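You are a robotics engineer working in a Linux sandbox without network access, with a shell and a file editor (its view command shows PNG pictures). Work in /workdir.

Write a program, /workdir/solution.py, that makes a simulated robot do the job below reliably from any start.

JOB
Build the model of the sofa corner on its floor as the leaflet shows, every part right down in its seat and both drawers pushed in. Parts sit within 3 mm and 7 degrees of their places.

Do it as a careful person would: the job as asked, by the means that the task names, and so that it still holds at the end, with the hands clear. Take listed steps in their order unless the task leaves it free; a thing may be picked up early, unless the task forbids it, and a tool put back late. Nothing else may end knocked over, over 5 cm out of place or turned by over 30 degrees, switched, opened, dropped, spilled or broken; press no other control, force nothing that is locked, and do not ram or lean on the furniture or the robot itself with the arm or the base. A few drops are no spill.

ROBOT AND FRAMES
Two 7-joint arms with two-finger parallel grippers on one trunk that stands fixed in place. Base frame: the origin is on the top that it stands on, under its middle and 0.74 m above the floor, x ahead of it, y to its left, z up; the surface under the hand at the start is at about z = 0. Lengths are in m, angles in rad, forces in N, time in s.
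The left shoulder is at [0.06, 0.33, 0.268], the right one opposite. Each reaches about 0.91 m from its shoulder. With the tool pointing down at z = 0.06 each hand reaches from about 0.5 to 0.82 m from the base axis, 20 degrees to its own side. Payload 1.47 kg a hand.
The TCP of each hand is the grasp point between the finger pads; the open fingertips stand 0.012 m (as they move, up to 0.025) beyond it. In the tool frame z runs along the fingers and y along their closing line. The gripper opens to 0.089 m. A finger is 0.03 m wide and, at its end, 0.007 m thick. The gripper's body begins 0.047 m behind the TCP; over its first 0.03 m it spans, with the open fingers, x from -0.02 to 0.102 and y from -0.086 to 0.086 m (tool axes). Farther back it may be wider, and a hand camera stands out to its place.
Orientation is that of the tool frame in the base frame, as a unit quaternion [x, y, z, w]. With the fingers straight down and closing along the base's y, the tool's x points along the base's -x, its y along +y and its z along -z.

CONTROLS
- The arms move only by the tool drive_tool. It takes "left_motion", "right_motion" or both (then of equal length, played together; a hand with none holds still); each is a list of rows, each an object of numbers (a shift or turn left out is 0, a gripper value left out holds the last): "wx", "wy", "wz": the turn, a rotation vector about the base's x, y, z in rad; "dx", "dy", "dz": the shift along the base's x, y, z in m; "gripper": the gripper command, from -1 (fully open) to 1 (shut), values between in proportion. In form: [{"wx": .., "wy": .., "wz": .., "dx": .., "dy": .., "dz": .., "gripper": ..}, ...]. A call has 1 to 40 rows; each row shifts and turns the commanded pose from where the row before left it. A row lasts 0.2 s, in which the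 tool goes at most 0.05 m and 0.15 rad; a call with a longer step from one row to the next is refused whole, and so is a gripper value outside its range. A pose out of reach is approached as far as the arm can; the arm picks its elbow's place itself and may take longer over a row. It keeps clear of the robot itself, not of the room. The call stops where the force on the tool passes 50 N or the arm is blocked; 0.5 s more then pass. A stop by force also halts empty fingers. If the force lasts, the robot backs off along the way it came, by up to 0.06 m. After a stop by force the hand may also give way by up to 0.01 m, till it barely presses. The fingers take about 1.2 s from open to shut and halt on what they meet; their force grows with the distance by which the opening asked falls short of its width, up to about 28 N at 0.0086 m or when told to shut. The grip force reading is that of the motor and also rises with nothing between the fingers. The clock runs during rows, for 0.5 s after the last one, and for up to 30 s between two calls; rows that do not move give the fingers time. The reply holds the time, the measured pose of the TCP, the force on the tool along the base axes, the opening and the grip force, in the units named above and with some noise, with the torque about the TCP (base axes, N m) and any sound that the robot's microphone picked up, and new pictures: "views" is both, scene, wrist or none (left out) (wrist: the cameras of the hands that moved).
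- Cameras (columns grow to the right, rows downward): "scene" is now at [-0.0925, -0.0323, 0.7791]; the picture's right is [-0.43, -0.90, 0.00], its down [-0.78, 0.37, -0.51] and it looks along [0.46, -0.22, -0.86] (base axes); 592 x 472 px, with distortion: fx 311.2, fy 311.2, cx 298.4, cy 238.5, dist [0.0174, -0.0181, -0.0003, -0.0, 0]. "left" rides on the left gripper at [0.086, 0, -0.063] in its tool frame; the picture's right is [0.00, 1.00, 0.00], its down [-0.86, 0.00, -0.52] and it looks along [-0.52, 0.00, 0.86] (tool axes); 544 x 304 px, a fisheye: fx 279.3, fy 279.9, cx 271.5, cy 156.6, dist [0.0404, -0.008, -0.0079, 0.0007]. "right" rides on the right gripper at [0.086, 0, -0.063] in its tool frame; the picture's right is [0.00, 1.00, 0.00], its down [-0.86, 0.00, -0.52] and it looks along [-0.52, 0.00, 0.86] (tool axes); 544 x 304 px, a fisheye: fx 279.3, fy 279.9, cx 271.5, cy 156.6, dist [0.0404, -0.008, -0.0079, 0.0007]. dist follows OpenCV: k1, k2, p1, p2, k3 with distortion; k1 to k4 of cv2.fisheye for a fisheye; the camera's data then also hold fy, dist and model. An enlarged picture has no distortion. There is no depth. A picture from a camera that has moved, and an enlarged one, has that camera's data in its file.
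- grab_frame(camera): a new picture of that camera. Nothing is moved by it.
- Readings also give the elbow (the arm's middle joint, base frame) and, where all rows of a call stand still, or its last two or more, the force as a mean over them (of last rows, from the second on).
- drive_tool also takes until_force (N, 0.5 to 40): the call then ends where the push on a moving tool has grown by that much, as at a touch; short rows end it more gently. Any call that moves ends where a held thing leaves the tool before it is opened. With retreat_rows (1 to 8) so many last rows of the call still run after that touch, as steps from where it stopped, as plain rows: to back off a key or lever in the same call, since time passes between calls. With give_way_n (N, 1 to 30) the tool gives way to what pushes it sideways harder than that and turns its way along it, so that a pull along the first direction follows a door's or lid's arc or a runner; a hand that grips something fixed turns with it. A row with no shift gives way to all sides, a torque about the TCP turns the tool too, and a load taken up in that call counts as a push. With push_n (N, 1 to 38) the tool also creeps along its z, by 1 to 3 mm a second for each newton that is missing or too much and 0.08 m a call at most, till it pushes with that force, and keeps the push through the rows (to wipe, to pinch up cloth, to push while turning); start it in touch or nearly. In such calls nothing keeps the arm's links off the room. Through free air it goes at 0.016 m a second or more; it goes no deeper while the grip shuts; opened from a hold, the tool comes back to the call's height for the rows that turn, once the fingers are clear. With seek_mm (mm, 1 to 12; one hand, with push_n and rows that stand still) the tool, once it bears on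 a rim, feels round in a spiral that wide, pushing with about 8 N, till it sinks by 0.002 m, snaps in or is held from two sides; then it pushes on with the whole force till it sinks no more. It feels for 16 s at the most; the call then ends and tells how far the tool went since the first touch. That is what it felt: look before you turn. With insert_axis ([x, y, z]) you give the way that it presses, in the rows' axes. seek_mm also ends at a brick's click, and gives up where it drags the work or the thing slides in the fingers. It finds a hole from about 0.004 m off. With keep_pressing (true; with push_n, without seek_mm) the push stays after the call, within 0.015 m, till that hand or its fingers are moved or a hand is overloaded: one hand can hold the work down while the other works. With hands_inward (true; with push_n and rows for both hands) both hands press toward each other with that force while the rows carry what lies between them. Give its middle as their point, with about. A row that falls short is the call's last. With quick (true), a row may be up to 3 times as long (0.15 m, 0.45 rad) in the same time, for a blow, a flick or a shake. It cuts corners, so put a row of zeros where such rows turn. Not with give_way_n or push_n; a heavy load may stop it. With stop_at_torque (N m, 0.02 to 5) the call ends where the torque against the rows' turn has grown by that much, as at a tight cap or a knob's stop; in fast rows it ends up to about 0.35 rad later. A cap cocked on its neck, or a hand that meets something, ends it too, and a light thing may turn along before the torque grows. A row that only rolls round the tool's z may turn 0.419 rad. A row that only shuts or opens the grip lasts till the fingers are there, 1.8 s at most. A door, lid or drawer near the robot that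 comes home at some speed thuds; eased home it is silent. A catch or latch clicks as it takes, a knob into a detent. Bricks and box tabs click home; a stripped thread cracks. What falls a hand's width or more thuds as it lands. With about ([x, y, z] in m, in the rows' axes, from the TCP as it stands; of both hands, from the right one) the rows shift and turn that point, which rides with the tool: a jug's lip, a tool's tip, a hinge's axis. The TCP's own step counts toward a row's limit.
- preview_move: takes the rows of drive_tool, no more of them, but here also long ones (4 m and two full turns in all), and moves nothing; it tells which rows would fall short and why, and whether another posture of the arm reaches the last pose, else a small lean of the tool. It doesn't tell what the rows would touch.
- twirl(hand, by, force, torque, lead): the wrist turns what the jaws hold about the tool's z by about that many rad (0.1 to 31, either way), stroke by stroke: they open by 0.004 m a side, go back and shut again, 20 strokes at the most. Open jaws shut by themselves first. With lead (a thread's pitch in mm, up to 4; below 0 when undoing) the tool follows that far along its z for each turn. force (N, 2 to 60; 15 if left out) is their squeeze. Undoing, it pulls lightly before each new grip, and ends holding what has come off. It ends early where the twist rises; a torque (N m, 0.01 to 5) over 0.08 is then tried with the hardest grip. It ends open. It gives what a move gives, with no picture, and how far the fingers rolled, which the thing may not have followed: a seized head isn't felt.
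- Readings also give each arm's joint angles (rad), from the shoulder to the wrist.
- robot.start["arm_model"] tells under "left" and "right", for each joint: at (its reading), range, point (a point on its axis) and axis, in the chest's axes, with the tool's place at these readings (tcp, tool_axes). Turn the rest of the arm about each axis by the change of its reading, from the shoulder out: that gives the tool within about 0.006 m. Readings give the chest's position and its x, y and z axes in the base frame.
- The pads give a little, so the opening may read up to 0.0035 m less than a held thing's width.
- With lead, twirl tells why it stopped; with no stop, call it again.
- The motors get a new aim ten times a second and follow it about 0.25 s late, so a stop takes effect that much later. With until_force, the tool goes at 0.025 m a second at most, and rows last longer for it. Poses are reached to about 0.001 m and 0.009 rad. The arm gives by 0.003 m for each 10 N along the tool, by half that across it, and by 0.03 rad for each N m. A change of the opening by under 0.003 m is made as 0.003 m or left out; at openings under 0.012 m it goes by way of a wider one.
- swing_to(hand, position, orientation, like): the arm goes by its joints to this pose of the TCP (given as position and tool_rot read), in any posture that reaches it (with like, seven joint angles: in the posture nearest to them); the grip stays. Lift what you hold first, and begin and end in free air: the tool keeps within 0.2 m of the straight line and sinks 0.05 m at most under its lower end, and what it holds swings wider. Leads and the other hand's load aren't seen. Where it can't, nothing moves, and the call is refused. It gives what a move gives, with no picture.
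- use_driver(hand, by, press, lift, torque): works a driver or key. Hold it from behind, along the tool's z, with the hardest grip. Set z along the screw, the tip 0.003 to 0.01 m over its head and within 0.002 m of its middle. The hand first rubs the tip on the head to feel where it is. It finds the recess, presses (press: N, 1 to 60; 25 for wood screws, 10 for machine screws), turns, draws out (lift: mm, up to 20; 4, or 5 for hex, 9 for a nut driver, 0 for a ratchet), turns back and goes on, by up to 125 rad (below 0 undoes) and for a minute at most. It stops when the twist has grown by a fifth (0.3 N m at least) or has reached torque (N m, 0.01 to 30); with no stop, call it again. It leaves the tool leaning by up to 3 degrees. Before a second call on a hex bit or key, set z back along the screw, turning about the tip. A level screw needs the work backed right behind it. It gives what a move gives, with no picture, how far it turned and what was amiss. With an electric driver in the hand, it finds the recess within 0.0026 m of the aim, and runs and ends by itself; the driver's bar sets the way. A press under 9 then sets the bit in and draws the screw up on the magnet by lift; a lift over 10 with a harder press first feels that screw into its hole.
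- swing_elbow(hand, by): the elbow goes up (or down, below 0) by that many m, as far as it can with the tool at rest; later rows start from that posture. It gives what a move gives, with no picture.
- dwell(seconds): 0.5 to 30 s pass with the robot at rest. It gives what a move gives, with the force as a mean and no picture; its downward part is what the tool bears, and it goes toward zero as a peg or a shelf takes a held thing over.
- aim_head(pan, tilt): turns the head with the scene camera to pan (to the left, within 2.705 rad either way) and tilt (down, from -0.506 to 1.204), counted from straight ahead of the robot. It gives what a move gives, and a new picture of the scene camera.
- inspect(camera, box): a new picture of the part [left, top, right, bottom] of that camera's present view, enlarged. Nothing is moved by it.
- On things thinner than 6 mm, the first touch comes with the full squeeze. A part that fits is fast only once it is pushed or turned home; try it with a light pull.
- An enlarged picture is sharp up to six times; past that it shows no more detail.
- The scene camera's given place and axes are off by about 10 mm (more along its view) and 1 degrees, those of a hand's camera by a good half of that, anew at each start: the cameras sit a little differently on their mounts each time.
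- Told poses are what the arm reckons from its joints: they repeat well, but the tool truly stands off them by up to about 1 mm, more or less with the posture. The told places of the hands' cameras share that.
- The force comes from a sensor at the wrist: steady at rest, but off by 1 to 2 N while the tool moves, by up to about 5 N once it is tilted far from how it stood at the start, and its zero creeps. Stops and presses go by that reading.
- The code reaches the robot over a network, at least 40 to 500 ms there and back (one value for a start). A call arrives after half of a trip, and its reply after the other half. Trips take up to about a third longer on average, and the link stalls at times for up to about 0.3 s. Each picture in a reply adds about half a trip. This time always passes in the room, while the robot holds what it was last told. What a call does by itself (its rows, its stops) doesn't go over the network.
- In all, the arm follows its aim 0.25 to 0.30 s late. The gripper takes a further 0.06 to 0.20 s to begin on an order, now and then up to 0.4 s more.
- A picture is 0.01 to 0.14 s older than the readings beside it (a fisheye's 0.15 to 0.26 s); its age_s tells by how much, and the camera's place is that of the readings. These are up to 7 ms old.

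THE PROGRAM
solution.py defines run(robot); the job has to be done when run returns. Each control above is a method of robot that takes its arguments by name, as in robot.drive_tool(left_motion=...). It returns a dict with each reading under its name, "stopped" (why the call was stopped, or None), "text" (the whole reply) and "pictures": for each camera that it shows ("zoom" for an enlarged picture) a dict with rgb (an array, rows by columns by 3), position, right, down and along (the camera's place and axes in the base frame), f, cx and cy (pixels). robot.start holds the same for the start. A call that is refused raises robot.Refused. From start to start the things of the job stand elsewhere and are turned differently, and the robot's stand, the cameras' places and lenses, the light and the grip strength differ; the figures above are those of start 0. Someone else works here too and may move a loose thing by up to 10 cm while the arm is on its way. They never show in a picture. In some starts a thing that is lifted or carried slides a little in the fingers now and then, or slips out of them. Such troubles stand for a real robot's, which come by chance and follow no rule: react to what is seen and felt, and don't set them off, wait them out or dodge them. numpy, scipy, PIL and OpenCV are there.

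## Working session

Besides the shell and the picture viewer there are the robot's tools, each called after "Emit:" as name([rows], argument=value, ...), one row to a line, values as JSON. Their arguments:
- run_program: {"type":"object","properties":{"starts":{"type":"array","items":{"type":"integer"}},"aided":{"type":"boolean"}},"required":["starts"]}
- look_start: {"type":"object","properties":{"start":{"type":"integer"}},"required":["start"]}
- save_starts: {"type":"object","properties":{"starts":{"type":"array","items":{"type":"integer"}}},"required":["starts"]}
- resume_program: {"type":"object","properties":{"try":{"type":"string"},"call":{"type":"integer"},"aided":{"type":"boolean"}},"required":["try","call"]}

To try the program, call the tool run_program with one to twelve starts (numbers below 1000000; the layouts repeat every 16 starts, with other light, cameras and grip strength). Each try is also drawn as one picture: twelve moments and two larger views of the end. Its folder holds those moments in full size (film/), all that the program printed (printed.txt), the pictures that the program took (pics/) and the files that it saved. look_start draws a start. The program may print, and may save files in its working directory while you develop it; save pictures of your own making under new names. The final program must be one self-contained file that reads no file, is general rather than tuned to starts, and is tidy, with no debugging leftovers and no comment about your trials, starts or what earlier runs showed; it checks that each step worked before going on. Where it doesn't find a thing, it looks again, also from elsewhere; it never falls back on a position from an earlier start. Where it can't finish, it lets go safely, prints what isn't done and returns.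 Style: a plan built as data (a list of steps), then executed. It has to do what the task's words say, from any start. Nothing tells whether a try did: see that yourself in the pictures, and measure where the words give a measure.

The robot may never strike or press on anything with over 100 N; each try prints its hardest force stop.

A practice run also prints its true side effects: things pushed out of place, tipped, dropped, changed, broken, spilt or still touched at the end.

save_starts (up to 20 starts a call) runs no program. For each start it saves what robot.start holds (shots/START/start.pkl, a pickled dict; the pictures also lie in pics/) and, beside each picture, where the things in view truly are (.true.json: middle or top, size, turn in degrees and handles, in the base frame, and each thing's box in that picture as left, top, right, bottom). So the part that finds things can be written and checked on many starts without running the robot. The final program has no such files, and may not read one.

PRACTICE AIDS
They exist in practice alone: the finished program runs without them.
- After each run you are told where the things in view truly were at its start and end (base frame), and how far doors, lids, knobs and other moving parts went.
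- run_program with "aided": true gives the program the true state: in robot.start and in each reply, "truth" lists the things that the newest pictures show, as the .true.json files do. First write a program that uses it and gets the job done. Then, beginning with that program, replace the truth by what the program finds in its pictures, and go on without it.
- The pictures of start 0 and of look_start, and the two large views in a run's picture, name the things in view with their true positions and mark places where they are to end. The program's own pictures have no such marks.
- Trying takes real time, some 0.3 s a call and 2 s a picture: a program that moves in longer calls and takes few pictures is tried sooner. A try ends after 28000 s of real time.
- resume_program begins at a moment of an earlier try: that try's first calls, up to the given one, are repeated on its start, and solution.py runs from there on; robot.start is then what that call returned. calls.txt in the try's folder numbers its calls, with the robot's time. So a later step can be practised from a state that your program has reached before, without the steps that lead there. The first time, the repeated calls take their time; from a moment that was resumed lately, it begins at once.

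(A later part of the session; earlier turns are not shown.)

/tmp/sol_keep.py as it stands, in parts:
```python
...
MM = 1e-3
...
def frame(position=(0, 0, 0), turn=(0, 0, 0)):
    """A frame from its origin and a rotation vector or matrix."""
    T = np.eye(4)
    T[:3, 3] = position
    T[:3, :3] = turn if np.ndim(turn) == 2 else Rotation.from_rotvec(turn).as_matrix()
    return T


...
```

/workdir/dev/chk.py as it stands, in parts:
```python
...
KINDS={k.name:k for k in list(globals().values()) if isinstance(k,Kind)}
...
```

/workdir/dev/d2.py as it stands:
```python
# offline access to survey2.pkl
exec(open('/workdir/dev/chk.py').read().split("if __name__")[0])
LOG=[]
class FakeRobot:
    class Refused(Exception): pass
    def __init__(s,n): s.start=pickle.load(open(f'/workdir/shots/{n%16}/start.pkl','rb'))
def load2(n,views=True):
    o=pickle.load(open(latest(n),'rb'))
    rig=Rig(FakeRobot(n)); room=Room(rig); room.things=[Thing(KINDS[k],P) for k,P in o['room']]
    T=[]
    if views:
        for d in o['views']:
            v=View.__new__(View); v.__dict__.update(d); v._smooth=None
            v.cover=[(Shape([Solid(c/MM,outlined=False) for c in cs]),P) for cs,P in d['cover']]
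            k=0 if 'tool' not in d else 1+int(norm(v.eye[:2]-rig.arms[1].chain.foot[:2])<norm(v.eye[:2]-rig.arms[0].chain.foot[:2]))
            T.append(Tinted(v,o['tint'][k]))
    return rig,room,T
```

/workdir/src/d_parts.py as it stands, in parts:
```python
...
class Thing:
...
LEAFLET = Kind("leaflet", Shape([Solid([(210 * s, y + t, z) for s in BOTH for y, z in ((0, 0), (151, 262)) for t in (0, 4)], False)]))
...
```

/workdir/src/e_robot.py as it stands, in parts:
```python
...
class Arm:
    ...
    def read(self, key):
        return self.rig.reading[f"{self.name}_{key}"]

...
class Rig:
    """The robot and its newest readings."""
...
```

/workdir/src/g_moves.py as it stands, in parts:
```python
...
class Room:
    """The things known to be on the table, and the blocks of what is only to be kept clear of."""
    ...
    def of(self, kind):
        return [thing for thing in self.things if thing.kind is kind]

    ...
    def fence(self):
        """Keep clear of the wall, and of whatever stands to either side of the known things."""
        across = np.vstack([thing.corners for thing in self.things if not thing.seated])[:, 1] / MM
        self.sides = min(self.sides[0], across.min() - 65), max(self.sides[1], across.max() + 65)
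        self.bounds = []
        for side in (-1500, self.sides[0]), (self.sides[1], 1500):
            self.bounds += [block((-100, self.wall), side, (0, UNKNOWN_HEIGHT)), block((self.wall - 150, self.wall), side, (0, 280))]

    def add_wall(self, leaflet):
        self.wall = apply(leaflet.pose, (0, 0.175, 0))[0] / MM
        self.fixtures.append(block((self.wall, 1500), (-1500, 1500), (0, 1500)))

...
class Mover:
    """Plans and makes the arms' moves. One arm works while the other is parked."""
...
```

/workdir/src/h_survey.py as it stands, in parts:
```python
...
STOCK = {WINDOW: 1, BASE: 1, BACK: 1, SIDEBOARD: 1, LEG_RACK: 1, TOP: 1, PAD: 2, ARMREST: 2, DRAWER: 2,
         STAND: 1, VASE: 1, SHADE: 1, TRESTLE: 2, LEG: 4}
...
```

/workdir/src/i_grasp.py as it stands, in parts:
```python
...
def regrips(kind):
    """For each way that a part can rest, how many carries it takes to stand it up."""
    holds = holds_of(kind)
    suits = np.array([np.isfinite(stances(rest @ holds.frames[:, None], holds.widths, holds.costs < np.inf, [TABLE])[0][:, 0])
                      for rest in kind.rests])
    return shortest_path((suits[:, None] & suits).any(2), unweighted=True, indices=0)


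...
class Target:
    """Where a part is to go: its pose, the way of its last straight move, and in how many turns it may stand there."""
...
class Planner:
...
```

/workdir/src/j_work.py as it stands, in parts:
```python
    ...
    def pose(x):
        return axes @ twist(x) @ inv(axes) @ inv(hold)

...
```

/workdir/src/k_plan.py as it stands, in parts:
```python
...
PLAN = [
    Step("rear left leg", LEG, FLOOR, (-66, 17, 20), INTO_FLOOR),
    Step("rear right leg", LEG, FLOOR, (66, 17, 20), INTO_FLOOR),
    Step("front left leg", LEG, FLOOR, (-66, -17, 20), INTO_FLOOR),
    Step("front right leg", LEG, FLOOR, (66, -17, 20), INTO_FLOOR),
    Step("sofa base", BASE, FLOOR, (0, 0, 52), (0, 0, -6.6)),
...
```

```bash
cd /workdir; cat src/h_survey.py src/c_view.py
```

```text
# ---------------------------------------------------------------------------
# Looking round the table
# ---------------------------------------------------------------------------

STOCK = {WINDOW: 1, BASE: 1, BACK: 1, SIDEBOARD: 1, LEG_RACK: 1, TOP: 1, PAD: 2, ARMREST: 2, DRAWER: 2,
         STAND: 1, VASE: 1, SHADE: 1, TRESTLE: 2, LEG: 4}
HEAD_TILT = 1.04
CALIBRATION_VIEWS = (((-110, -90, 220), -2.4), ((110, -80, 230), -0.3), ((-20, 60, 220), 1.8),     # place over the floor, yaw
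                     ((90, 30, 130), 0.8), ((-90, 10, 130), -1.3), ((0, -90, 120), -2.6))


class Surveyor:
    """Finds out what stands where."""

    def __init__(self, rig, room, mover):
        self.rig, self.room, self.mover = rig, room, mover

    def find_floor(self):
        """Find the floor with the head camera."""
        self.mover.park_both()
        for pan in (0.0, -0.5, 0.5):
            view = self.rig.turn_head(pan, HEAD_TILT)
            guess = spot_floor(view, (0.35, 0), np.array([0.25, 0.55]), np.arange(0, 360, 3) * DEG)
            pose, found = sight_floor(self.rig.picture(apply(guess, FLOOR.shape.middle), 2.5), guess, 0.02, 4 * DEG)
            if found.match > 0.7:
                self.room.things.append(Thing(FLOOR, upright(*guess[:2, 3], 0, yaw_of(pose))))
                return
        raise Trouble("the model's floor is not to be seen")

    def calibrate_hands(self):
        """Set both hand cameras right by views of the floor from several sides."""
        floor, height = self.room.floor, (0, UNKNOWN_HEIGHT)
        (left, front, _), (right, rear, _) = FLOOR.shape.low / MM, FLOOR.shape.high / MM
        unknown = list(carried(floor.pose, [block((-900, left), (-400, 400), height), block((right, 900), (-400, 400), height),
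                                            block((left, right), (rear, 400), height), block((left, right), (-400, front), height),
                                            block((-900, 900), (rear + 150, 400), (0, 900))]))
        self.room.fixtures += unknown
        for arm in sorted(self.rig.arms, key=lambda a: -norm(a.chain.foot - floor.middle)):
            side, views = np.sign(arm.chain.foot[1]), []
            for (x, y, z), yaw in CALIBRATION_VIEWS:
                for nearer, higher in ((0, 0), (50, 0), (-60, 0), (100, 0), (100, 50), (170, 50), (240, 50)):
                    place = apply(floor.pose, np.array((side * (x - nearer), y, z + higher)) * MM)
                    if self.mover.visit(arm, pointing_down(place, side * yaw)):
                        views.append(arm.wide_picture())
                        break
            fix, pose, misfits = calibrate(views, floor.pose)
            print(arm.name, len(views), np.round(np.array(misfits) * 1e3, 2))
            if len(misfits) < 3 or np.median(misfits) > 1 * MM:
                print(f"The {arm.name} hand's camera could not be set right; that hand stays idle.")
                continue
            arm.fix, floor.pose, arm.table_tint = fix, pose, table_tint(views, pose)
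        del self.room.fixtures[-len(unknown):]

    def calibrate_head(self):
        self.mover.park_both()
        floor, views, sightings = self.room.floor, [], []
        for pan in (0.4, 0.0, -0.4):
            self.rig.turn_head(pan + np.arctan2(floor.middle[1], floor.middle[0] + 0.1), HEAD_TILT)
            views.append(self.rig.picture(floor.middle, 3))
            pose, found = sight_floor(views[-1], floor.pose, 0.04, 4 * DEG)
            if found.match > 0.7:
                sightings.append((views[-1].told, inv(views[-1].T) @ pose))
        if sightings:
            self.rig.head_fix = solve_fix(sightings, floor.pose, np.array([0.01] * 3 + [0.015] * 3 + [1e-5] * 3))[0]
        self.rig.table_tint = table_tint(views, floor.pose)

    def find_leaflet(self):
        """Find the leaflet on its stand behind the floor, and by it the wall."""
        near = self.room.floor.pose @ upright(0.05, 0.19)
        view = self.rig.turn_head(float(np.arctan2(near[1, 3], near[0, 3] + 0.1)), HEAD_TILT - 0.15)
        view.cover = self.robot_cover()
        guesses = [Thing(LEAFLET, near @ upright(x, y)) for x, y in grid((0.2, 0.05), (0.05, 0.05))]
        leaflet, result = max((refit(guess, [view], (), 0.032, 8 * DEG, (8, 5, 4)) for guess in guesses), key=lambda pair: pair[1].evidence)
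        say("leaflet", leaflet.middle * 1e3, result.match, result.seen)
        self.room.things.append(leaflet)
        self.room.add_wall(leaflet)

    def robot_cover(self, looking=None):
        """The robot's own links, as they hide the table from the head or from this arm's hand."""
        blocks = list(TRUNK)
        for arm in self.rig.arms:
            links, hand = arm.chain.links(arm.q)[0], carried(arm.tool, hand_blocks(arm.gap))
            blocks += [*links[:4], *hand[6:8]] if arm is looking else [*links, *hand]
        return as_cover(blocks)

    def head_views(self, places):
        self.mover.park_both()
        found, cover = [], self.robot_cover()
        for place in places:
            if not self.rig.head.holds(self.rig.head.project(np.array(place)), 110) or not found:
                self.rig.turn_head(float(np.arctan2(place[1], place[0] + 0.1)), HEAD_TILT)
            view = self.rig.picture(np.array(place), 3)
            view.cover = cover
            found.append(Tinted(view, self.rig.table_tint))
        return found

    def hand_view(self, arm):
        view = arm.wide_picture()
        view.cover += self.robot_cover(arm)
        return Tinted(view, arm.table_tint)

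    def views_all_round(self, offset=0.0):
        """Views of the whole table from the head and from both hands; offset shifts the hands' viewpoints."""
        middle = self.room.floor.middle
        found = self.head_views([(x, middle[1] + y, 0) for y in (0.45, 0.15, -0.15, -0.45) for x in (0.18, 0.48)])
        for arm in self.mover.working_arms:
            for count, bearing in enumerate(np.arange(-1.4, 1.41, 0.35) + offset):
                above = arm.chain.forward(arm.chain.poised(bearing))[0][0][:3, 3]
                if abs(above[1] - middle[1]) < KIT_REACH + 0.05 and above[1] * np.sign(arm.chain.foot[1]) > -0.1:
                    inward = pointing_down(above, bearing + np.pi + 0.35 * (-1) ** count, -0.1)
                    outward = pointing_down(above, bearing, -0.2)
                    for tool in (inward, outward)[:2 - count % 2]:
                        if self.mover.visit(arm, tool):
                            found.append(self.hand_view(arm))
        return found

    def close_views(self, place, count, height=0.2):
        """Views of a place by the hands, from different sides."""
        found, sides = [], []
        for arm in sorted(self.mover.working_arms, key=lambda a: abs(norm((place - a.chain.foot)[:2]) - 0.4) + 0.1 * a.parked):
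            bearing = np.arctan2(*(place - arm.chain.foot)[1::-1])
            for tilt, turn in itertools.product((0.0, 0.35), (0, 2.1, -2.1, 1.05, -1.05, 2.8, -2.8)):
                back = (height + 0.063) * np.tan(0.45 + tilt) - 0.086 - 0.063 * np.sin(tilt)
                tool = pointing_down(apply(upright(*place[:2], height, bearing + turn), (-back, 0, 0)), bearing + turn, tilt)
                side = unit(arm.camera(tool)[:3, 3] - place)
                if len(found) < count and all(side @ other < 0.93 for other in sides) and self.mover.visit(arm, tool):
                    found.append(self.hand_view(arm))
                    sides.append(side)
        return found

    def absent(self, tinted):
        """The loose parts that these views should show and don't."""
        gone = []
        for thing in self.room.things:
            if thing.kind.grips and not thing.seated:
                contrasts = [c for c in (seen.contrast(thing, self.room.cover([thing])) for seen in tinted) if c is not None]
                if contrasts and max(contrasts) < 0.25:
                    say("faint", thing.kind.name, (thing.middle * 1e3).round(), np.array(contrasts))
                gone += [thing] * bool(contrasts and max(contrasts) < 0.06)
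        return gone

    def settle_doubt(self, thing):
        """Tell the front of a part from its back by a closer look."""
        merit, seen = appraise(thing, self.close_views(thing.middle, 3, 0.17), self.room.cover([thing]), 5 * MM)
        say("doubt", thing.kind.name, merit, yaw_of(seen.pose @ inv(thing.pose)) / DEG, seen.doubt)
        thing.pose, thing.doubt = seen.pose if merit > 0.3 else thing.pose, False

    def seen_at(self, thing, views):
        """The thing as these views show it near its pose, or None where they don't; and how much of it they take in."""
        found, result = refit_freely(thing, views, self.room.cover([thing]), (2 * MM, 0.03), (2, 1.3, 1, 0.8))
        say("seen at", thing.kind.name, result.x * 1e3, result.match, result.seen)
        return found if result.match > 0.6 else None, result.seen

    def look_again(self, lost, seat):
        """Find a part that has gone missing: in its seat, round where it was last known to be, or anywhere."""
        self.room.things = [thing for thing in self.room.things if thing is not lost]
        place = lost.middle * (1, 1, 0.5)
        tinted = self.close_views(place, 3)
        for thing in self.absent(tinted):
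            self.room.things.remove(thing)
        if norm(seat[:3, 3] - lost.pose[:3, 3]) < 0.06:
            thing, _ = self.seen_at(Thing(lost.kind, seat), [seen.view for seen in tinted])
            self.room.things += [thing] * bool(thing)
        self.add_missing(tinted, True)
        for k, t in enumerate(tinted):
            show("again", t.view, [x for x in self.room.things if x.kind in STOCK and not x.seated][::-1])
        self.take_stock(tinted)

    def unseated(self):
        """The seated parts that views of the model should show and don't."""
        floor, gone = self.room.floor, []
        views = [seen.view for x in (-0.07, 0.1) for seen in self.close_views(apply(floor.pose, (x, -0.02, 0.07)), 3, 0.24)]
        for thing in [thing for thing in self.room.things if thing.seated]:
            results = [refit_freely(thing, [view], self.room.cover([thing]), (1.5 * MM, 0.01), (2, 1.3, 1))[1] for view in views]
            say("review", thing.kind.name, *(f"{r.match:.2f}/{r.seen:.2f}" for r in results))
        for view in views:
            show("review", view, [thing for thing in self.room.things if thing.seated])
        return gone

    def missing(self):
        return {kind: count - len(self.room.of(kind)) for kind, count in STOCK.items() if count > len(self.room.of(kind))}

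    def add_missing(self, tinted, fallen):
        for kind, count in self.missing().items():
            for thing in discover(kind, count, tinted, self.room, fallen):
                say("found", kind.name, thing.middle * 1e3, thing.pose[2, :3], yaw_of(thing.pose) / DEG, thing.info)
                if kind is WINDOW and not self.room.of(WINDOW_RACK):
                    self.room.things.append(Thing(WINDOW_RACK, thing.pose @ inv(WINDOW.rests[0])))

    def survey(self):
        """Take the first stock, and set the leaflet's place right by the same views."""
        tinted, leaflet = self.views_all_round(), self.room.of(LEAFLET)[0]
        found, result = refit(leaflet, [seen.view for seen in tinted], (), 0.012, 3 * DEG, (8, 5, 4))
        say("leaflet", (found.middle - leaflet.middle) * 1e3, result.match)
        leaflet.pose = found.pose
        self.add_missing(tinted, False)
        self.take_stock(tinted, False, (0.17, 0.09))

    def take_stock(self, tinted=(), fallen=True, offsets=(0.0, 0.17)):
        """Find all parts of the kit, looking again from elsewhere for those not seen at first."""
        for offset in offsets:
            if self.missing():
                tinted = [*tinted, *self.views_all_round(offset)]
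                self.add_missing(tinted, fallen)
        self.room.fence()


# ---------------------------------------------------------------------------
# Pictures, and the fit of shapes to their edges
# ---------------------------------------------------------------------------

class View:
    """A picture with its camera; fix is the camera's true frame in its told one."""

    def __init__(self, picture, fix=np.eye(4), cover=()):
        self.rgb = picture.get("rgb")
        self.size = np.array(self.rgb.shape[1::-1])
        axes = np.array([picture["right"], picture["down"], picture["along"]]).T
        self.told = frame(picture["position"], Rotation.from_matrix(axes).as_matrix())
        self.T = self.told @ fix
        self.focal = np.array([picture["f"], picture.get("fy", picture["f"])])
        self.centre = np.array([picture["cx"], picture["cy"]])
        self.lens, self.dist = picture.get("model"), picture.get("dist")
        self.cover = list(cover)
        self.bounds = np.array([(0, 0), self.size - 1], float)
        self._smooth = None

    @property
    def eye(self):
        return self.T[:3, 3]

    def pixel(self, local):
        """Pixels of points given in the camera's frame."""
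        side, depth = local[..., :2], local[..., 2:]
        if self.lens == "fisheye":
            off = np.maximum(norm(side, axis=-1, keepdims=True), 1e-9)
            angle = np.arctan2(off, depth)
            plane = side / off * angle * np.polyval([*self.dist[3::-1], 1], np.minimum(angle ** 2, 1.7))
        else:
            plane = side / np.maximum(depth, 1e-4)
            if self.lens:
                plane = plane * np.polyval([*self.dist[1::-1], 1], np.minimum(dot(plane, plane), 2))[..., None]
        return plane * self.focal + self.centre

    def project(self, points):
        return self.pixel(apply(inv(self.T), points))

    def holds(self, pixels, margin=0):
        return ((pixels > self.bounds[0] + margin) & (pixels < self.bounds[1] - margin)).all(-1)

    def covered(self, points, cover=()):
        """Which points lie behind the fingers or other known things."""
        hit = np.zeros(len(points), bool)
        for shape, T in [*self.cover, *cover]:
            hit |= shape.blocks(apply(inv(T), self.eye), apply(inv(T), points))
        return hit

    @property
    def smooth(self):
        if self._smooth is None:
            self._smooth = cv2.GaussianBlur(self.rgb.astype(np.float32), (0, 0), 0.8)
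        return self._smooth


def sample(image, pixels):
    pixels = np.atleast_3d(pixels).astype(np.float32) if pixels.ndim == 3 else pixels[None].astype(np.float32)
    return cv2.remap(image, pixels[..., 0], pixels[..., 1], cv2.INTER_LINEAR, borderMode=cv2.BORDER_REPLICATE)


class Edges:
    """The contour of a shape in one view, with the picture's edge strength across it."""

    def __init__(self, view, shape, local, reach, cover=(), count=220):
        eye = inv(local)[:3, 3]
        self.view = view
        self.scale = view.focal[0] / norm(apply(local, shape.middle))
        self.step = max(3 / self.scale, min(shape.radius * 9 / count, 9 / self.scale))
        points, outward, share, kind = shape.contour(eye, self.step)
        pixels = view.pixel(apply(local, points))
        keep = view.holds(pixels, 3)
        ray = unit(points - eye)
        for side in (-1, 1):
            probes = points + side * 0.7 * MM * outward - 1.5 * MM * ray
            keep[keep] = ~view.covered(apply(view.T @ local, probes[keep]), cover)
        self.seen = share[keep].sum() / max(share.sum(), 1e-9)
        self.points, self.share, self.kind, self.pixels = points[keep], share[keep], kind[keep], pixels[keep]
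        tangent = np.cross(outward, ray)[keep]
        along = unit(view.pixel(apply(local, self.points + 1e-4 * tangent)) - self.pixels)
        self.normal = along[:, ::-1] * (1, -1)
        out = view.pixel(apply(local, self.points + 1e-4 * outward[keep])) - self.pixels
        self.normal *= np.sign(dot(self.normal, out))[:, None]
        half = int(reach * self.scale) + 4
        self.offsets = np.arange(-half, half + 1.0)
        self.strength = np.zeros((len(self.points), len(self.offsets)))
        if len(self.points):
            line = self.pixels[:, None] + self.offsets[:, None] * self.normal[:, None]
            colour = sum(sample(view.smooth, line + k * along[:, None]) for k in (-2.0, 0.0, 2.0)) / 3 + 12
            slope = np.gradient(colour, axis=1) / norm(colour.mean(1) + 12, axis=1)[:, None, None]
            shade = dot(slope, unit(colour))
            tint = norm(slope - shade[..., None] * unit(colour), axis=2)
            self.strength = np.hypot(shade, 4 * tint)
            self.strength[self.kind == HOLE] = np.maximum(shade[self.kind == HOLE], 0)

    def moved(self, local):
        """How far the points go along their normals (pixels) with the shape at another place."""
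        return dot(self.view.pixel(apply(local, self.points)) - self.pixels, self.normal)

    def peaks(self, width):
        """Per point the best edge near the contour: its offset and how distinct it is (0 to 1)."""
        s = self.strength
        crest = (s[:, 1:-1] >= s[:, :-2]) & (s[:, 1:-1] > s[:, 2:])
        merit = crest * distinct(s[:, 1:-1]) * np.exp(-0.5 * (self.offsets[1:-1] / width) ** 2)
        rows, best = np.arange(len(s)), merit.argmax(1) + 1
        left, top, right = s[rows, best - 1], s[rows, best], s[rows, best + 1]
        fine = 0.5 * (right - left) / np.maximum(2 * top - left - right, 1e-9)
        return self.offsets[best] + np.clip(fine, -0.5, 0.5), distinct(top) * (merit.max(1) > 0)

    def ridge(self, blur):
        """The edge strength less its surroundings, smoothed by so many pixels."""
        s = distinct(self.strength).astype(np.float32)
        wide = [cv2.GaussianBlur(s, (2 * int(3 * w) + 1, 1), w, borderType=cv2.BORDER_REPLICATE)
                for w in (blur, 3 * blur + 3)]
        return wide[0] - 0.7 * wide[1]


def distinct(strength):
    return strength ** 2 / (strength ** 2 + 0.016 ** 2)


@dataclass
class Fit:
    x: np.ndarray
    match: float            # share of the contour that lies on an edge of the picture
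    seen: float             # share of the contour that is in view
    spread: np.ndarray      # standard error of x
    evidence: float = 0.0   # length of the contour that lies on edges, less that which doesn't (m)


def fit(views, shape, place, x, slack, cover=(), search=None, widths=(1.2, 0.7, 0.4, 0.3, 0.3)):
    """Find the numbers x for which the shape at place(view, x), in the camera's frame, lies on the edges.

    slack tells how far each number may be off, search gives a grid of steps to try first.
    """
    x, slack = np.array(x, float), np.array(slack, float)
    prior = x.copy()

    def linear(reach):
        edges = [Edges(v, shape, place(v, x), reach, cover) for v in views]
        edges = [e for e in edges if len(e.points) > 5]
        rates = [np.stack([e.moved(place(e.view, x + 1e-4 * d)) for d in np.eye(len(x))], 1) / 1e-4 for e in edges]
        return edges, rates

    if search is not None:
        steps, reach, blur = search
        merit = -0.002 * ((steps / slack) ** 2).sum(1)
        edges, rates = linear(reach)
        for e, rate in zip(edges, rates):
            at = np.clip(np.round(steps @ rate.T - e.offsets[0]), 0, len(e.offsets) - 1).astype(int)
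            values = e.ridge(max(1.0, blur * e.scale))[np.arange(len(rate)), at]
            merit += values @ e.share / e.share.sum() / len(edges)
        x += steps[merit.argmax()]
    result = Fit(x, 0.0, 0.0, slack)
    for width in widths:
        edges, rates = linear(3 * width * MM)
        if not edges:
            return Fit(x, 0.0, 0.0, slack)
        soft = np.concatenate([np.full(len(e.points), max(width * MM * e.scale, 1.0)) for e in edges])
        found = [e.peaks(max(width * MM * e.scale, 1.0)) for e in edges]
        offset, clear = (np.concatenate(c) for c in zip(*found))
        share, rate = np.concatenate([e.share for e in edges]), np.vstack(rates)
        step = np.zeros(len(x))
        for _ in range(4):
            weight = 0.3 * share * clear / (1 + ((offset - rate @ step) / (0.7 * soft)) ** 2) ** 2
            hold = (rate.T * weight) @ rate + np.diag(slack ** -2.0)
            step = np.linalg.solve(hold, (rate.T * weight) @ offset + (prior - x) / slack ** 2)
        x = x + step
        on = clear * (np.abs(offset - rate @ step) < 0.5 + soft)
        length = np.concatenate([e.share * e.step for e in edges])
        result = Fit(x, on @ share / share.sum(), max(e.seen for e in edges), np.sqrt(np.diag(inv(hold))), (2 * on - 1) @ length)
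    return result


def grid(*axes):
    """All steps for a search, from (range either way, spacing) for each number."""
    ticks = [np.arange(-round(r / s), round(r / s) + 1) * s for r, s in axes]
    return np.stack(np.meshgrid(*ticks, indexing="ij"), -1).reshape(-1, len(axes))
```

```bash
cd /workdir; grep -n "" runs/027_start6/log.txt | sed -n '/left armrest/,$p' | cut -c1-220 | head -120
```

```text
113:== left armrest t 536.30 576
114:carry L from [233. 240.  16.] w17 t-0/-0 m9/9 h[0, -4, 19] so56
115:look armrest [0.21 0.08 0.  ] 1.41 0.99 1.00
116:grip 17.10 16.90 [-0.23 -0.19 -0.  ] 0.25 0.99 0.64
117:slip 0.00 stopped in row 19 (left hand): the held thing left the tool; the commanded pose is now the measured one [315.46  98.62 164.69]
118:TROUBLE the armrest slipped out of the fingers
119:== left armrest t 572.10 592
120:found armrest [332.75 165.94  21.09] [-0.1   0.99 -0.07] 58.37 ([0.81, 0.45, 0.4], 0.59)
121:== left armrest t 609.50 619
122:carry L from [321. 209.  16.] w17 t-0/-0 m9/9 h[0, 0, 19] so56
123:faint armrest [333. 166.  21.] [0.24]
124:look armrest [-3.8   5.82 -0.  ] -5.48 0.98 1.00
125:grip 16.80 16.90 [-0.14 -0.62 -0.  ] 0.19 0.99 0.60
126:slip 0.00 stopped in row 17 (left hand): the held thing left the tool; the commanded pose is now the measured one [354.41 -76.67 165.38]
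127:TROUBLE the armrest slipped out of the fingers
128:== left armrest t 640.10 629
129:found armrest [368.46 -24.11  16.1 ] [0. 0. 1.] 114.92 ([0.71, 0.77, 0.74], 0.99)
130:== left armrest t 666.90 651
131:carry L from [333. 166.  21.] w17 t-34/60 m9/9 h[0, -3, 33] so56
132:look armrest [-0.06 -0.14  0.  ] 1.03 0.37 1.00
133:TROUBLE the armrest is not where it was seen
134:== left armrest t 686.30 658
135:found armrest [336.53 175.78   8.45] [-1.  0.  0.] 153.94 ([0.83, 0.82, 0.83], 0.91)
136:== left armrest t 735.30 683
137:carry L from [368. -24.  16.] w17 t-0/-0 m9/9 h[0, 0, 19] so56
138:look armrest [0.23 0.52 0.  ] 0.04 0.99 1.00
139:grip 17.10 16.90 [-0.23  0.74  0.  ] 0.28 0.99 0.56
140:held armrest still [ 0.07 -0.05  0.13 -0.    0.69  0.67] 0.99 moved [-0.01 -0.06  0.34  0.06 -4.46  0.86] 0.99
141:floor [-0.4  -0.55  0.2   0.2  -0.05  2.98] [0.13 0.12 0.28] 0.93 0.51
142:carrier [-0.33  0.23 -0.   -0.   -0.   -0.02] [0.39 0.22 0.4 ] 0.99 0.22
143:held armrest still [ 0.07 -0.07  0.08  0.02  0.53  0.06] 0.98 moved [ 0.02 -0.07  0.03  0.05  9.1   0.05] 0.98
144:floor [-0.45 -0.32  0.22  0.1   0.04  2.71] [0.15 0.13 0.26] 0.91 0.47
145:carrier [-0.37  0.36 -0.01 -0.01  0.    0.94] [0.48 0.24 0.4 ] 0.99 0.19
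146:insert False short -0.97 off [ 0.34 -0.69 -0.97 -2.14 -2.69 -3.89] [0.3 1.1 3.3]
147:floor [-0.51 -0.46 -0.04  0.45 -0.39  3.01] [0.12 0.12 0.28] 0.91 0.45
148:after [-0.59 -0.75 -1.08 -0.01 -1.81 -4.86] 1.00 0.56
149:== right armrest t 779.20 700
150:detour L from [337. 176.   8.] w41 t-0/-0 m9/9 h[5, 0, 16] so14 to [430.    46.1    8.45] [-1.  0.  0.]
151:look armrest [-0.23  0.25  0.  ] 0.04 0.98 1.00
152:grip 40.80 40.80 [-0.34  0.72 -0.  ] -0.31 0.97 0.69
153:held armrest still [ 0.66  0.07  0.47  0.02  0.31 -0.36] 0.53 moved [ 0.09  0.07  1.35  0.05 63.03  0.14] 0.97
154:set down [ 0.67 -0.61  0.75 -2.89 -5.42 -1.58]
155:== right armrest t 837.00 812
156:detour L from [430.  30.   8.] w41 t0/0 m9/9 h[5, 0, 16] so14 to [430.    46.1    8.45] [-1.  0.  0.]
157:look armrest [ 0.83 -0.61  0.  ] 0.08 0.99 1.00
158:grip 40.80 40.80 [-0.05  0.54  0.  ] -0.01 0.97 0.60
159:held armrest still [-0.06 -0.01  0.1  -0.11  2.57 -0.39] 0.99 moved [ 0.1  -0.01 -0.14 -0.28 14.81 -0.59] 0.99
160:set down [ 0.33 -0.33 -0.11 -1.74 -0.32  1.86]
161:== right armrest t 894.20 912
162:detour L from [430.  30.   8.] w41 t0/0 m9/9 h[5, 0, 16] so14 to [430.    46.1    8.45] [-1.  0.  0.]
163:look armrest [ 0.19 -1.06  0.  ] 0.13 0.87 1.00
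164:grip 41.10 40.80 [-0.31 -0.8  -0.  ] 0.30 0.93 0.65
165:held armrest still [ 0.07 -0.06  0.05 -0.4   1.02  1.14] 0.98 moved [ 0.17 -0.07 -0.08 -0.71  7.01  0.99] 0.97
166:set down [ 0.99 -0.4  -0.05 -0.26 -0.59 -3.63]
167:== right armrest t 947.30 999
168:detour L from [430.  30.   8.] w41 t0/0 m9/9 h[5, 0, 16] so14 to [430.    46.1    8.45] [-1.  0.  0.]
169:look armrest [ 0.49 -0.57  0.  ] -0.29 0.90 1.00
170:grip 41.10 40.80 [-0.6  0.5  0. ] -0.43 0.97 0.62
171:held armrest still [ 0.05  0.03  0.04 -0.07  1.34 -0.74] 0.99 moved [ 0.24  0.03 -0.22 -0.22 11.8  -0.96] 0.99
172:set down [-0.14 -0.79 -0.08 -0.65 -1.36  0.58]
173:== right armrest t 1001.10 1080
174:detour L from [430.  30.   8.] w41 t0/0 m9/9 h[5, 0, 16] so14 to [430.    46.1    8.45] [-1.  0.  0.]
175:look armrest [-0.23 -1.28  0.  ] 0.24 0.99 1.00
176:grip 41.10 40.80 [-0.56  0.16 -0.  ] 0.04 0.93 0.65
177:held armrest still [-0.09  0.02  0.12 -0.21  3.03 -0.02] 0.95 moved [ 0.15  0.04 -0.24 -0.25 20.25  0.  ] 0.99
178:set down [ 0.08 -0.15 -0.08 -2.15  0.29 -4.46]
179:== right armrest t 1054.10 1159
180:detour L from [430.  30.   8.] w41 t0/0 m9/9 h[5, 0, 16] so14 to [430.    46.1    8.45] [-1.  0.  0.]
181:look armrest [-0.07 -0.47  0.  ] -0.24 0.95 1.00
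182:grip 40.80 40.80 [ 0.66 -0.46 -0.  ] 0.02 0.97 0.61
183:held armrest still [-0.06 -0.01  0.14 -0.29  3.05  0.51] 0.99 moved [ 0.13 -0.03 -0.13 -0.73 17.47  0.46] 0.99
184:set down [ 0.13 -0.04  0.01 -1.89 -0.69  2.42]
185:== right armrest t 1107.10 1235
186:detour L from [430.  30.   8.] w41 t0/0 m9/9 h[5, 0, 16] so14 to [430.    46.1    8.45] [-1.  0.  0.]
187:look armrest [ 0.14 -0.53  0.  ] 0.22 0.93 1.00
188:grip 40.80 40.80 [-0.37  0.06  0.  ] 0.05 0.97 0.61
189:held armrest still [ 0.01 -0.    0.05 -0.38  1.32  0.91] 0.99 moved [ 0.15 -0.   -0.15 -0.91 10.63  0.72] 0.99
190:set down [ 0.55 -0.1  -0.01 -2.02 -1.91  3.7 ]
191:== right armrest t 1160.00 1311
192:detour L from [430.  30.   8.] w41 t0/0 m9/9 h[5, 0, 16] so14 to [430.    46.1    8.45] [-1.  0.  0.]
193:look armrest [ 0.55 -0.79  0.  ] 0.18 0.98 1.00
194:grip 41.10 40.80 [ 0.01 -0.48  0.  ] -0.23 0.97 0.62
195:held armrest still [ 0.    0.    0.07 -0.11  1.83  0.24] 0.99 moved [ 0.17  0.   -0.17 -0.19 12.88  0.19] 0.99
196:set down [ 0.55 -0.08 -0.05 -1.63  0.48 -2.27]
197:== right armrest t 1213.50 1385
198:detour L from [430.  30.   8.] w41 t0/0 m9/9 h[5, 0, 16] so14 to [430.    46.1    8.45] [-1.  0.  0.]
199:look armrest [ 0.51 -0.37  0.  ] -0.10 0.97 1.00
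200:grip 40.80 40.80 [0.06 0.07 0.  ] 0.05 0.97 0.61
201:held armrest still [-0.04  0.01  0.07 -0.3   2.2  -0.22] 0.99 moved [ 0.13  0.01 -0.18 -0.65 14.08 -0.51] 0.99
202:set down [ 0.57 -0.35 -0.22 -0.9  -1.31 -2.35]
203:== right armrest t 1266.30 1459
204:detour L from [430.  30.   8.] w41 t0/0 m9/9 h[5, 0, 16] so14 to [430.    46.1    8.45] [-1.  0.  0.]
205:look armrest [ 0.16 -0.41  0.  ] 0.12 0.93 1.00
206:grip 40.80 40.80 [-0.04 -0.4  -0.  ] -0.05 0.97 0.61
207:held armrest still [-0.01 -0.01  0.1   0.03  2.28 -0.8 ] 0.99 moved [ 0.15 -0.   -0.15 -0.05 14.2  -0.9 ] 0.99
208:set down [ 0.26  0.08 -0.05 -3.22  0.21  0.97]
209:== right armrest t 1319.00 1532
210:detour L from [430.  30.   8.] w41 t0/0 m9/9 h[5, 0, 16] so14 to [430.    46.1    8.45] [-1.  0.  0.]
211:look armrest [-0.15 -0.45  0.  ] 0.03 0.93 1.00
212:grip 40.80 40.80 [ 0.25 -0.51  0.  ] 0.15 0.97 0.61
213:held armrest still [-0.07  0.    0.15 -0.33  3.16  1.01] 0.99 moved [ 0.09 -0.   -0.1  -0.6  16.39  0.84] 0.99
214:set down [ 0.16 -0.57 -0.   -4.01  0.19  1.19]
215:== right armrest t 1372.40 1607
216:detour L from [430.  30.   8.] w41 t0/0 m9/9 h[5, 0, 16] so14 to [430.    46.1    8.45] [-1.  0.  0.]
217:look armrest [-0.25 -0.65  0.  ] 0.02 0.99 1.00
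218:grip 40.80 40.80 [ 0.13 -0.24 -0.  ] 0.12 0.98 0.61
219:held armrest still [-0.07  0.02  0.14 -0.44  3.06  0.71] 0.99 moved [ 0.09  0.01 -0.11 -0.87 15.62  0.46] 0.99
220:set down [-0.   -0.1   0.01 -3.37  0.07  0.45]
221:== right armrest t 1425.70 1682
222:detour L from [430.  30.   8.] w41 t0/0 m9/9 h[5, 0, 16] so14 to [430.    46.1    8.45] [-1.  0.  0.]
223:look armrest [-0.07 -0.28  0.  ] 0.23 0.99 1.00
224:grip 40.80 40.80 [-0.27 -0.24  0.  ] 0.50 0.97 0.61
225:held armrest still [-0.01  0.    0.07 -0.45  1.88  1.26] 0.99 moved [ 0.18 -0.02 -0.2  -0.79 13.91  1.15] 0.99
226:set down [ 0.63 -0.17 -0.18 -1.69 -1.16  1.45]
227:== right armrest t 1478.60 1758
228:detour L from [430.  30.   8.] w41 t0/0 m9/9 h[5, 0, 16] so14 to [430.    46.1    8.45] [-1.  0.  0.]
229:look armrest [ 0.27 -0.54  0.  ] 0.12 0.89 1.00
230:grip 40.80 40.80 [0.22 0.09 0.  ] -0.08 0.97 0.60
231:held armrest still [-0.08 -0.01  0.14 -0.51  3.19  1.32] 0.99 moved [ 0.09 -0.01 -0.12 -0.94 16.99  1.31] 0.99
232:set down [ 0.26  0.01  0.14 -2.03 -0.57 -1.69]
```

```bash
cd /workdir; cat dev/x7.py dev/sh.py dev/p1.py dev/q6.py dev/q10.py
```

```text
import pickle,time,base64,zlib
LOG=[]
np.set_printoptions(precision=2,suppress=True,linewidth=170)
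OUT=open('log.txt','w')
def say(*a):
    OUT.write(' '.join(f'{x:.2f}' if isinstance(x,float) else str(x) for x in a)+'\n'); OUT.flush()
SHOTS=[0]
def show(tag,view,things):
    im=view.rgb[...,::-1].copy()
    for t in things:
        e=Edges(view,t.kind.shape,inv(view.T)@t.pose,0.001)
        for p,k in zip(e.pixels,e.kind): cv2.circle(im,tuple(map(int,np.round(p))),1,[(0,0,255),(255,0,0),(0,255,0)][k],-1)
    SHOTS[0]+=1; name=f's{SHOTS[0]:03d}_{tag}_{things[0].kind.name.replace(" ","")}'
    cv2.imwrite(name+'.jpg',im[::-1,::-1])
    pickle.dump(dict(view=dict({n:x for n,x in view.__dict__.items() if n not in('cover','_smooth')},cover=[([s.corners for s in sh.solids],P) for sh,P in view.cover]),
        things=[(t.kind.name,t.pose) for t in things],room=[(t.kind.name,t.pose) for t in ROOM[0].things]),open(name+'.pkl','wb'))
ROOM=[None]
T0=time.time()
def clock(): return round(time.time()-T0)
def describe(c):
    def tilt(T): return np.copysign(np.arccos(np.clip(-T[2,2],-1,1)),T[2,0])/DEG
    return f'{c.arm.name[0].upper()} from {(c.thing.middle*1e3).round()} w{c.width*1e3:.0f} t{tilt(c.grasp):.0f}/{tilt(c.landing@c.hold):.0f} m{(c.opening-c.width)*500:.0f}/{(c.release-c.width)*500:.0f} h{(apply(c.hold,(0,0,fingertip(c.width)))*1e3).round().astype(int).tolist()} so{norm(c.standoff)*1e3:.0f}'
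def finish(b):
    fl=b.room.floor
    b.rig.turn_head(float(np.arctan2(fl.middle[1],0.45)),HEAD_TILT); v=b.rig.picture(fl.middle+0.03*UP,4)
    cv2.imwrite('final.jpg',v.rgb[...,::-1])
    pickle.dump([(t.kind.name,t.pose,t.seated) for t in b.room.things],open('room.pkl','wb'))
    say('floor pose',fl.pose[:3,3]*1e3,yaw_of(fl.pose)/DEG); print(clock(),'s')
# load debug shots
exec(open('/workdir/dev/d2.py').read())
def shot(f):
    o=pickle.load(open(f,'rb')); d=o['view']
    v=View.__new__(View); v.__dict__.update(d); v._smooth=None
    v.cover=[(Shape([Solid(c/MM,outlined=False) for c in cs]),P) for cs,P in d['cover']]
    return v,[Thing(KINDS[k],P) for k,P in o['things']],[Thing(KINDS[k],P) for k,P in o['room']]
def shots(run,pat): return sorted(glob.glob(f'/workdir/runs/{run}/s*{pat}*.pkl'))
# offline planning of the whole job
exec(open('/workdir/dev/d2.py').read())
def setup(n):
    rig=Rig(FakeRobot(n)); room=Room(rig); room.things=[Thing(KINDS[k],P) for k,P in pickle.load(open(f'/workdir/dev/set/room{n}.pkl','rb'))]
    room.add_wall(room.of(LEAFLET)[0]); room.fence()
    for a in rig.arms: a.table_tint=0
    mv=Mover(rig,room); return rig,room,mv,Planner(room,mv)
def tilt(T):
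    return np.copysign(np.arccos(np.clip(-T[2,2],-1,1)),T[2,0])/DEG
def desc(c):
    return f'{c.arm.name[0].upper()} w{c.width*1e3:.0f} t{tilt(c.grasp):.0f}/{tilt(c.landing@c.hold):.0f} m{(c.opening-c.width)*500:.0f}/{(c.release-c.width)*500:.0f} h{apply(c.hold,(0,0,fingertip(c.width))).__mul__(1e3).round().astype(int).tolist()} so{norm(c.standoff)*1e3:.0f}'
if __name__=='__main__':
  verbose='v' in sys.argv
  for n in [int(a) for a in sys.argv[1:] if a!='v']:
    rig,room,mv,pl=setup(n); placed=[]; t0=time.time(); out=[]
    for st in PLAN:
        car=room.of(st.carrier)[0]; t1=time.time()
        tg=Target(car.pose@frame(np.array(st.seat)*MM),st.kind.turns,car.pose[:3,:3]@np.array(st.travel)*MM)
        cands=[t for t in room.of(st.kind) if t not in placed]; c=None; how=''
        for th in cands:
            c=pl.carry(th,tg)
            if c: break
        if not c:
            for th in cands:
                d=pl.detour(th,tg)
                if d: how=f"DETOUR {th.middle[:2].round(2)} {desc(d)} to {d.landing[:2,3].round(2)} "; th.pose=d.landing; c=pl.carry(th,tg); break
        if not c and not how:
            for th in cands:
                d=pl.drag(th)
                if d: how=f"DRAG {th.middle[:2].round(3)} {desc(d)} to {d.landing[:2,3].round(3)} "; th.pose=d.landing; c=pl.carry(th,tg); break
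        if not c: how+=f'FAIL {th.middle[:2].round(3)}'; th.pose=tg.pose
        else: how+=desc(c); th.pose=c.landing
        placed.append(th)
        odd=not c or 'DETOUR' in how or ' t0/0 m9' not in how.replace('-0','0')
        if verbose or odd: print('  ',n,st.name,how,f'{time.time()-t1:.1f}s')
    print(n,'done',round(time.time()-t0),'s')
src=open('/workdir/dev/p1.py').read().split("if __name__")[0]; exec(src)
def upto(n,name):
    rig,room,mv,pl=setup(n)
    for st in PLAN:
        car=room.of(st.carrier)[0]
        tg=Target(car.pose@frame(np.array(st.seat)*MM),st.kind.turns,car.pose[:3,:3]@np.array(st.travel)*MM)
        if st.name==name: return rig,room,mv,pl,st,tg
        t=room.loose(st.kind)[0]; t.pose=tg.pose; t.seated=True
if __name__=='__main__':
    rig,room,mv,pl,st,tg=upto(int(sys.argv[1]),sys.argv[2])
    for th in room.loose(st.kind):
        print(th.middle*1e3,yaw_of(th.pose)/DEG)
        for c in itertools.islice(pl.options(th,tg),10):
            q=pl.reach_grasp(c); print('  ',desc(c),'camdir',(c.landing@c.hold)[:3,0].round(1),q is not None,q is not None and pl.reach_landing(c,q))
exec(open('/workdir/dev/q6.py').read().split("if __name__=='__main__':\n    rig")[0])
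rig,room,mv,pl,st,tg=upto(10,'right trestle')
a,b=room.of(st.kind); a.pose,b.pose=(dict(enumerate([P for k,P in pickle.load(open('/workdir/dev/set/room10.pkl','rb')) if k=='trestle']))[0],a.pose); a.seated,b.seated=False,True; th=a; print(th.middle*1e3,yaw_of(th.pose)/DEG)
holds=holds_of(th.kind); obstacles=room.blocks([th])[1:]
tools=th.pose@spins(1)@holds.frames[:,None]
costs,op=stances(tools,holds.widths,np.ones(len(holds.costs),bool),obstacles)
print('stances',np.isfinite(costs).sum())
for arm in mv.working_arms:
    c,_=pl.reach_costs(arm,tools,costs,op,holds.groups)
    for g in np.unique(holds.groups[np.isfinite(costs[:,0])]):
        rows=np.flatnonzero(holds.groups==g); ok=np.isfinite(costs[rows,0]); r=rows[costs[rows,0].argmin()]
        hr=hand_room(tools[rows[ok],0],[op[r,0]],mv.robot_blocks(arm)).max()
        q,miss=arm.chain.solve(tools[r],arm.chain.above(tools[r]),14)
        print(arm.name,g,holds.widths[r],'z',tools[r,0,:3,2].round(2),'x',tools[r,0,:3,0].round(2),ok.sum(),'hr',round(hr*1e3,1),'miss',round(miss[0]*1e3,1),'room',mv.arm_room(arm,q,mv.obstacles(arm))*1e3,np.isfinite(c[rows,0]).sum())
arm=mv.working_arms[1]
print('range',arm.chain.low,arm.chain.high)
for g in (64,93,92):
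  rows=np.flatnonzero((holds.groups==g)&np.isfinite(costs[:,0])); rows=rows[np.argsort(costs[rows,0]+holds.costs[rows])]
  for r in rows[[0,len(rows)//2]]:
    T=tools[r,0]
    print(g,'grasp',T[:3,3]*1e3,'tip in part',apply(holds.frames[r],(0,0,0.025))*1e3,op[r,0])
    for up in (0,0.02,0.04,0.06,0.09):
        G=raised(T,up); q,miss=arm.chain.solve(G[None],arm.chain.above(G[None]),20)
        print('   ',up,q[0],'hand',clearance(carried(G,hand_blocks(op[r,0])),mv.obstacles(arm))*1e3,'links',clearance(arm.chain.links(q)[:,4:],mv.obstacles(arm))*1e3,len(mv.approaches(arm,G,op[r,0])))
```

```bash
cd /workdir; cat dev/d2.py; cat > dev/r1.py <<'EOF'
exec(open('/workdir/dev/p1.py').read().split("if __name__")[0])
def fromrun(run,n):
    rig=Rig(FakeRobot(n)); room=Room(rig); room.things=[Thing(KINDS[k],P,s) for k,P,s in pickle.load(open(f'/workdir/runs/{run}/room.pkl','rb'))]
    room.add_wall(room.of(LEAFLET)[0]); room.fence()
    for a in rig.arms: a.table_tint=0
    mv=Mover(rig,room); return rig,room,mv,Planner(room,mv)
def target(room,name):
    st=next(s for s in PLAN if s.name==name); car=room.of(st.carrier)[0]
    return st,Target(car.pose@frame(np.array(st.seat)*MM),st.kind.turns,car.pose[:3,:3]@np.array(st.travel)*MM)
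if __name__=='__main__':
    for k in STOCK:
        if k.grips: print(k.name,[tuple(r[2,:3].round(1)) for r in k.rests],regrips(k))
EOF
python dev/r1.py
```

```text
# offline access to survey2.pkl
exec(open('/workdir/dev/chk.py').read().split("if __name__")[0])
LOG=[]
class FakeRobot:
    class Refused(Exception): pass
    def __init__(s,n): s.start=pickle.load(open(f'/workdir/shots/{n%16}/start.pkl','rb'))
def load2(n,views=True):
    o=pickle.load(open(latest(n),'rb'))
    rig=Rig(FakeRobot(n)); room=Room(rig); room.things=[Thing(KINDS[k],P) for k,P in o['room']]
    T=[]
    if views:
        for d in o['views']:
            v=View.__new__(View); v.__dict__.update(d); v._smooth=None
            v.cover=[(Shape([Solid(c/MM,outlined=False) for c in cs]),P) for cs,P in d['cover']]
            k=0 if 'tool' not in d else 1+int(norm(v.eye[:2]-rig.arms[1].chain.foot[:2])<norm(v.eye[:2]-rig.arms[0].chain.foot[:2]))
            T.append(Tinted(v,o['tint'][k]))
    return rig,room,T
window [(np.float64(0.0), np.float64(0.0), np.float64(1.0)), (np.float64(0.0), np.float64(1.0), np.float64(0.0))] [ 0. inf]
base [(np.float64(0.0), np.float64(0.0), np.float64(1.0)), (np.float64(-0.0), np.float64(0.0), np.float64(-1.0)), (np.float64(1.0), np.float64(0.0), np.float64(0.0)), (np.float64(-1.0), np.float64(0.0), np.float64(0.0))] [0. 2. 1. 1.]
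back [(np.float64(0.0), np.float64(0.0), np.float64(1.0)), (np.float64(0.0), np.float64(1.0), np.float64(0.0)), (np.float64(0.0), np.float64(-1.0), np.float64(0.0)), (np.float64(1.0), np.float64(0.0), np.float64(0.0)), (np.float64(-1.0), np.float64(0.0), np.float64(0.0))] [0. 2. 2. 1. 1.]
sideboard [(np.float64(0.0), np.float64(0.0), np.float64(1.0)), (np.float64(0.0), np.float64(1.0), np.float64(0.0)), (np.float64(0.0), np.float64(-1.0), np.float64(0.0)), (np.float64(1.0), np.float64(0.0), np.float64(0.0)), (np.float64(-1.0), np.float64(0.0), np.float64(0.0))] [0. 2. 2. 1. 1.]
table top [(np.float64(0.0), np.float64(0.0), np.float64(1.0))] [0.]
pad [(np.float64(0.0), np.float64(0.0), np.float64(1.0)), (np.float64(-0.0), np.float64(0.0), np.float64(-1.0)), (np.float64(0.0), np.float64(1.0), np.float64(0.0)), (np.float64(0.0), np.float64(-1.0), np.float64(0.0))] [0. 2. 1. 1.]
armrest [(np.float64(0.0), np.float64(0.0), np.float64(1.0)), (np.float64(-1.0), np.float64(0.0), np.float64(0.0)), (np.float64(0.0), np.float64(1.0), np.float64(0.0)), (np.float64(0.0), np.float64(-1.0), np.float64(0.0)), (np.float64(-0.0), np.float64(0.0), np.float64(-1.0))] [0. 1. 1. 1. 2.]
drawer [(np.float64(0.0), np.float64(0.0), np.float64(1.0)), (np.float64(1.0), np.float64(0.0), np.float64(0.0)), (np.float64(-1.0), np.float64(0.0), np.float64(0.0)), (np.float64(0.0), np.float64(-1.0), np.float64(0.0))] [0. 2. 2. 1.]
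lamp stand [(np.float64(0.0), np.float64(0.0), np.float64(1.0)), (np.float64(-0.0), np.float64(1.0), np.float64(-0.1))] [0. 1.]
vase [(np.float64(0.0), np.float64(0.0), np.float64(1.0)), (np.float64(-0.0), np.float64(1.0), np.float64(0.0))] [0. 1.]
lampshade [(np.float64(0.0), np.float64(0.0), np.float64(1.0)), (np.float64(0.0), np.float64(1.0), np.float64(-0.0)), (np.float64(-0.0), np.float64(0.0), np.float64(-1.0))] [0. 1. 2.]
trestle [(np.float64(0.0), np.float64(0.0), np.float64(1.0)), (np.float64(-1.0), np.float64(0.0), np.float64(0.0)), (np.float64(0.0), np.float64(1.0), np.float64(0.0))] [0. 1. 1.]
leg [(np.float64(0.0), np.float64(0.0), np.float64(1.0)), (np.float64(-0.0), np.float64(1.0), np.float64(0.1))] [0. 1.]
```

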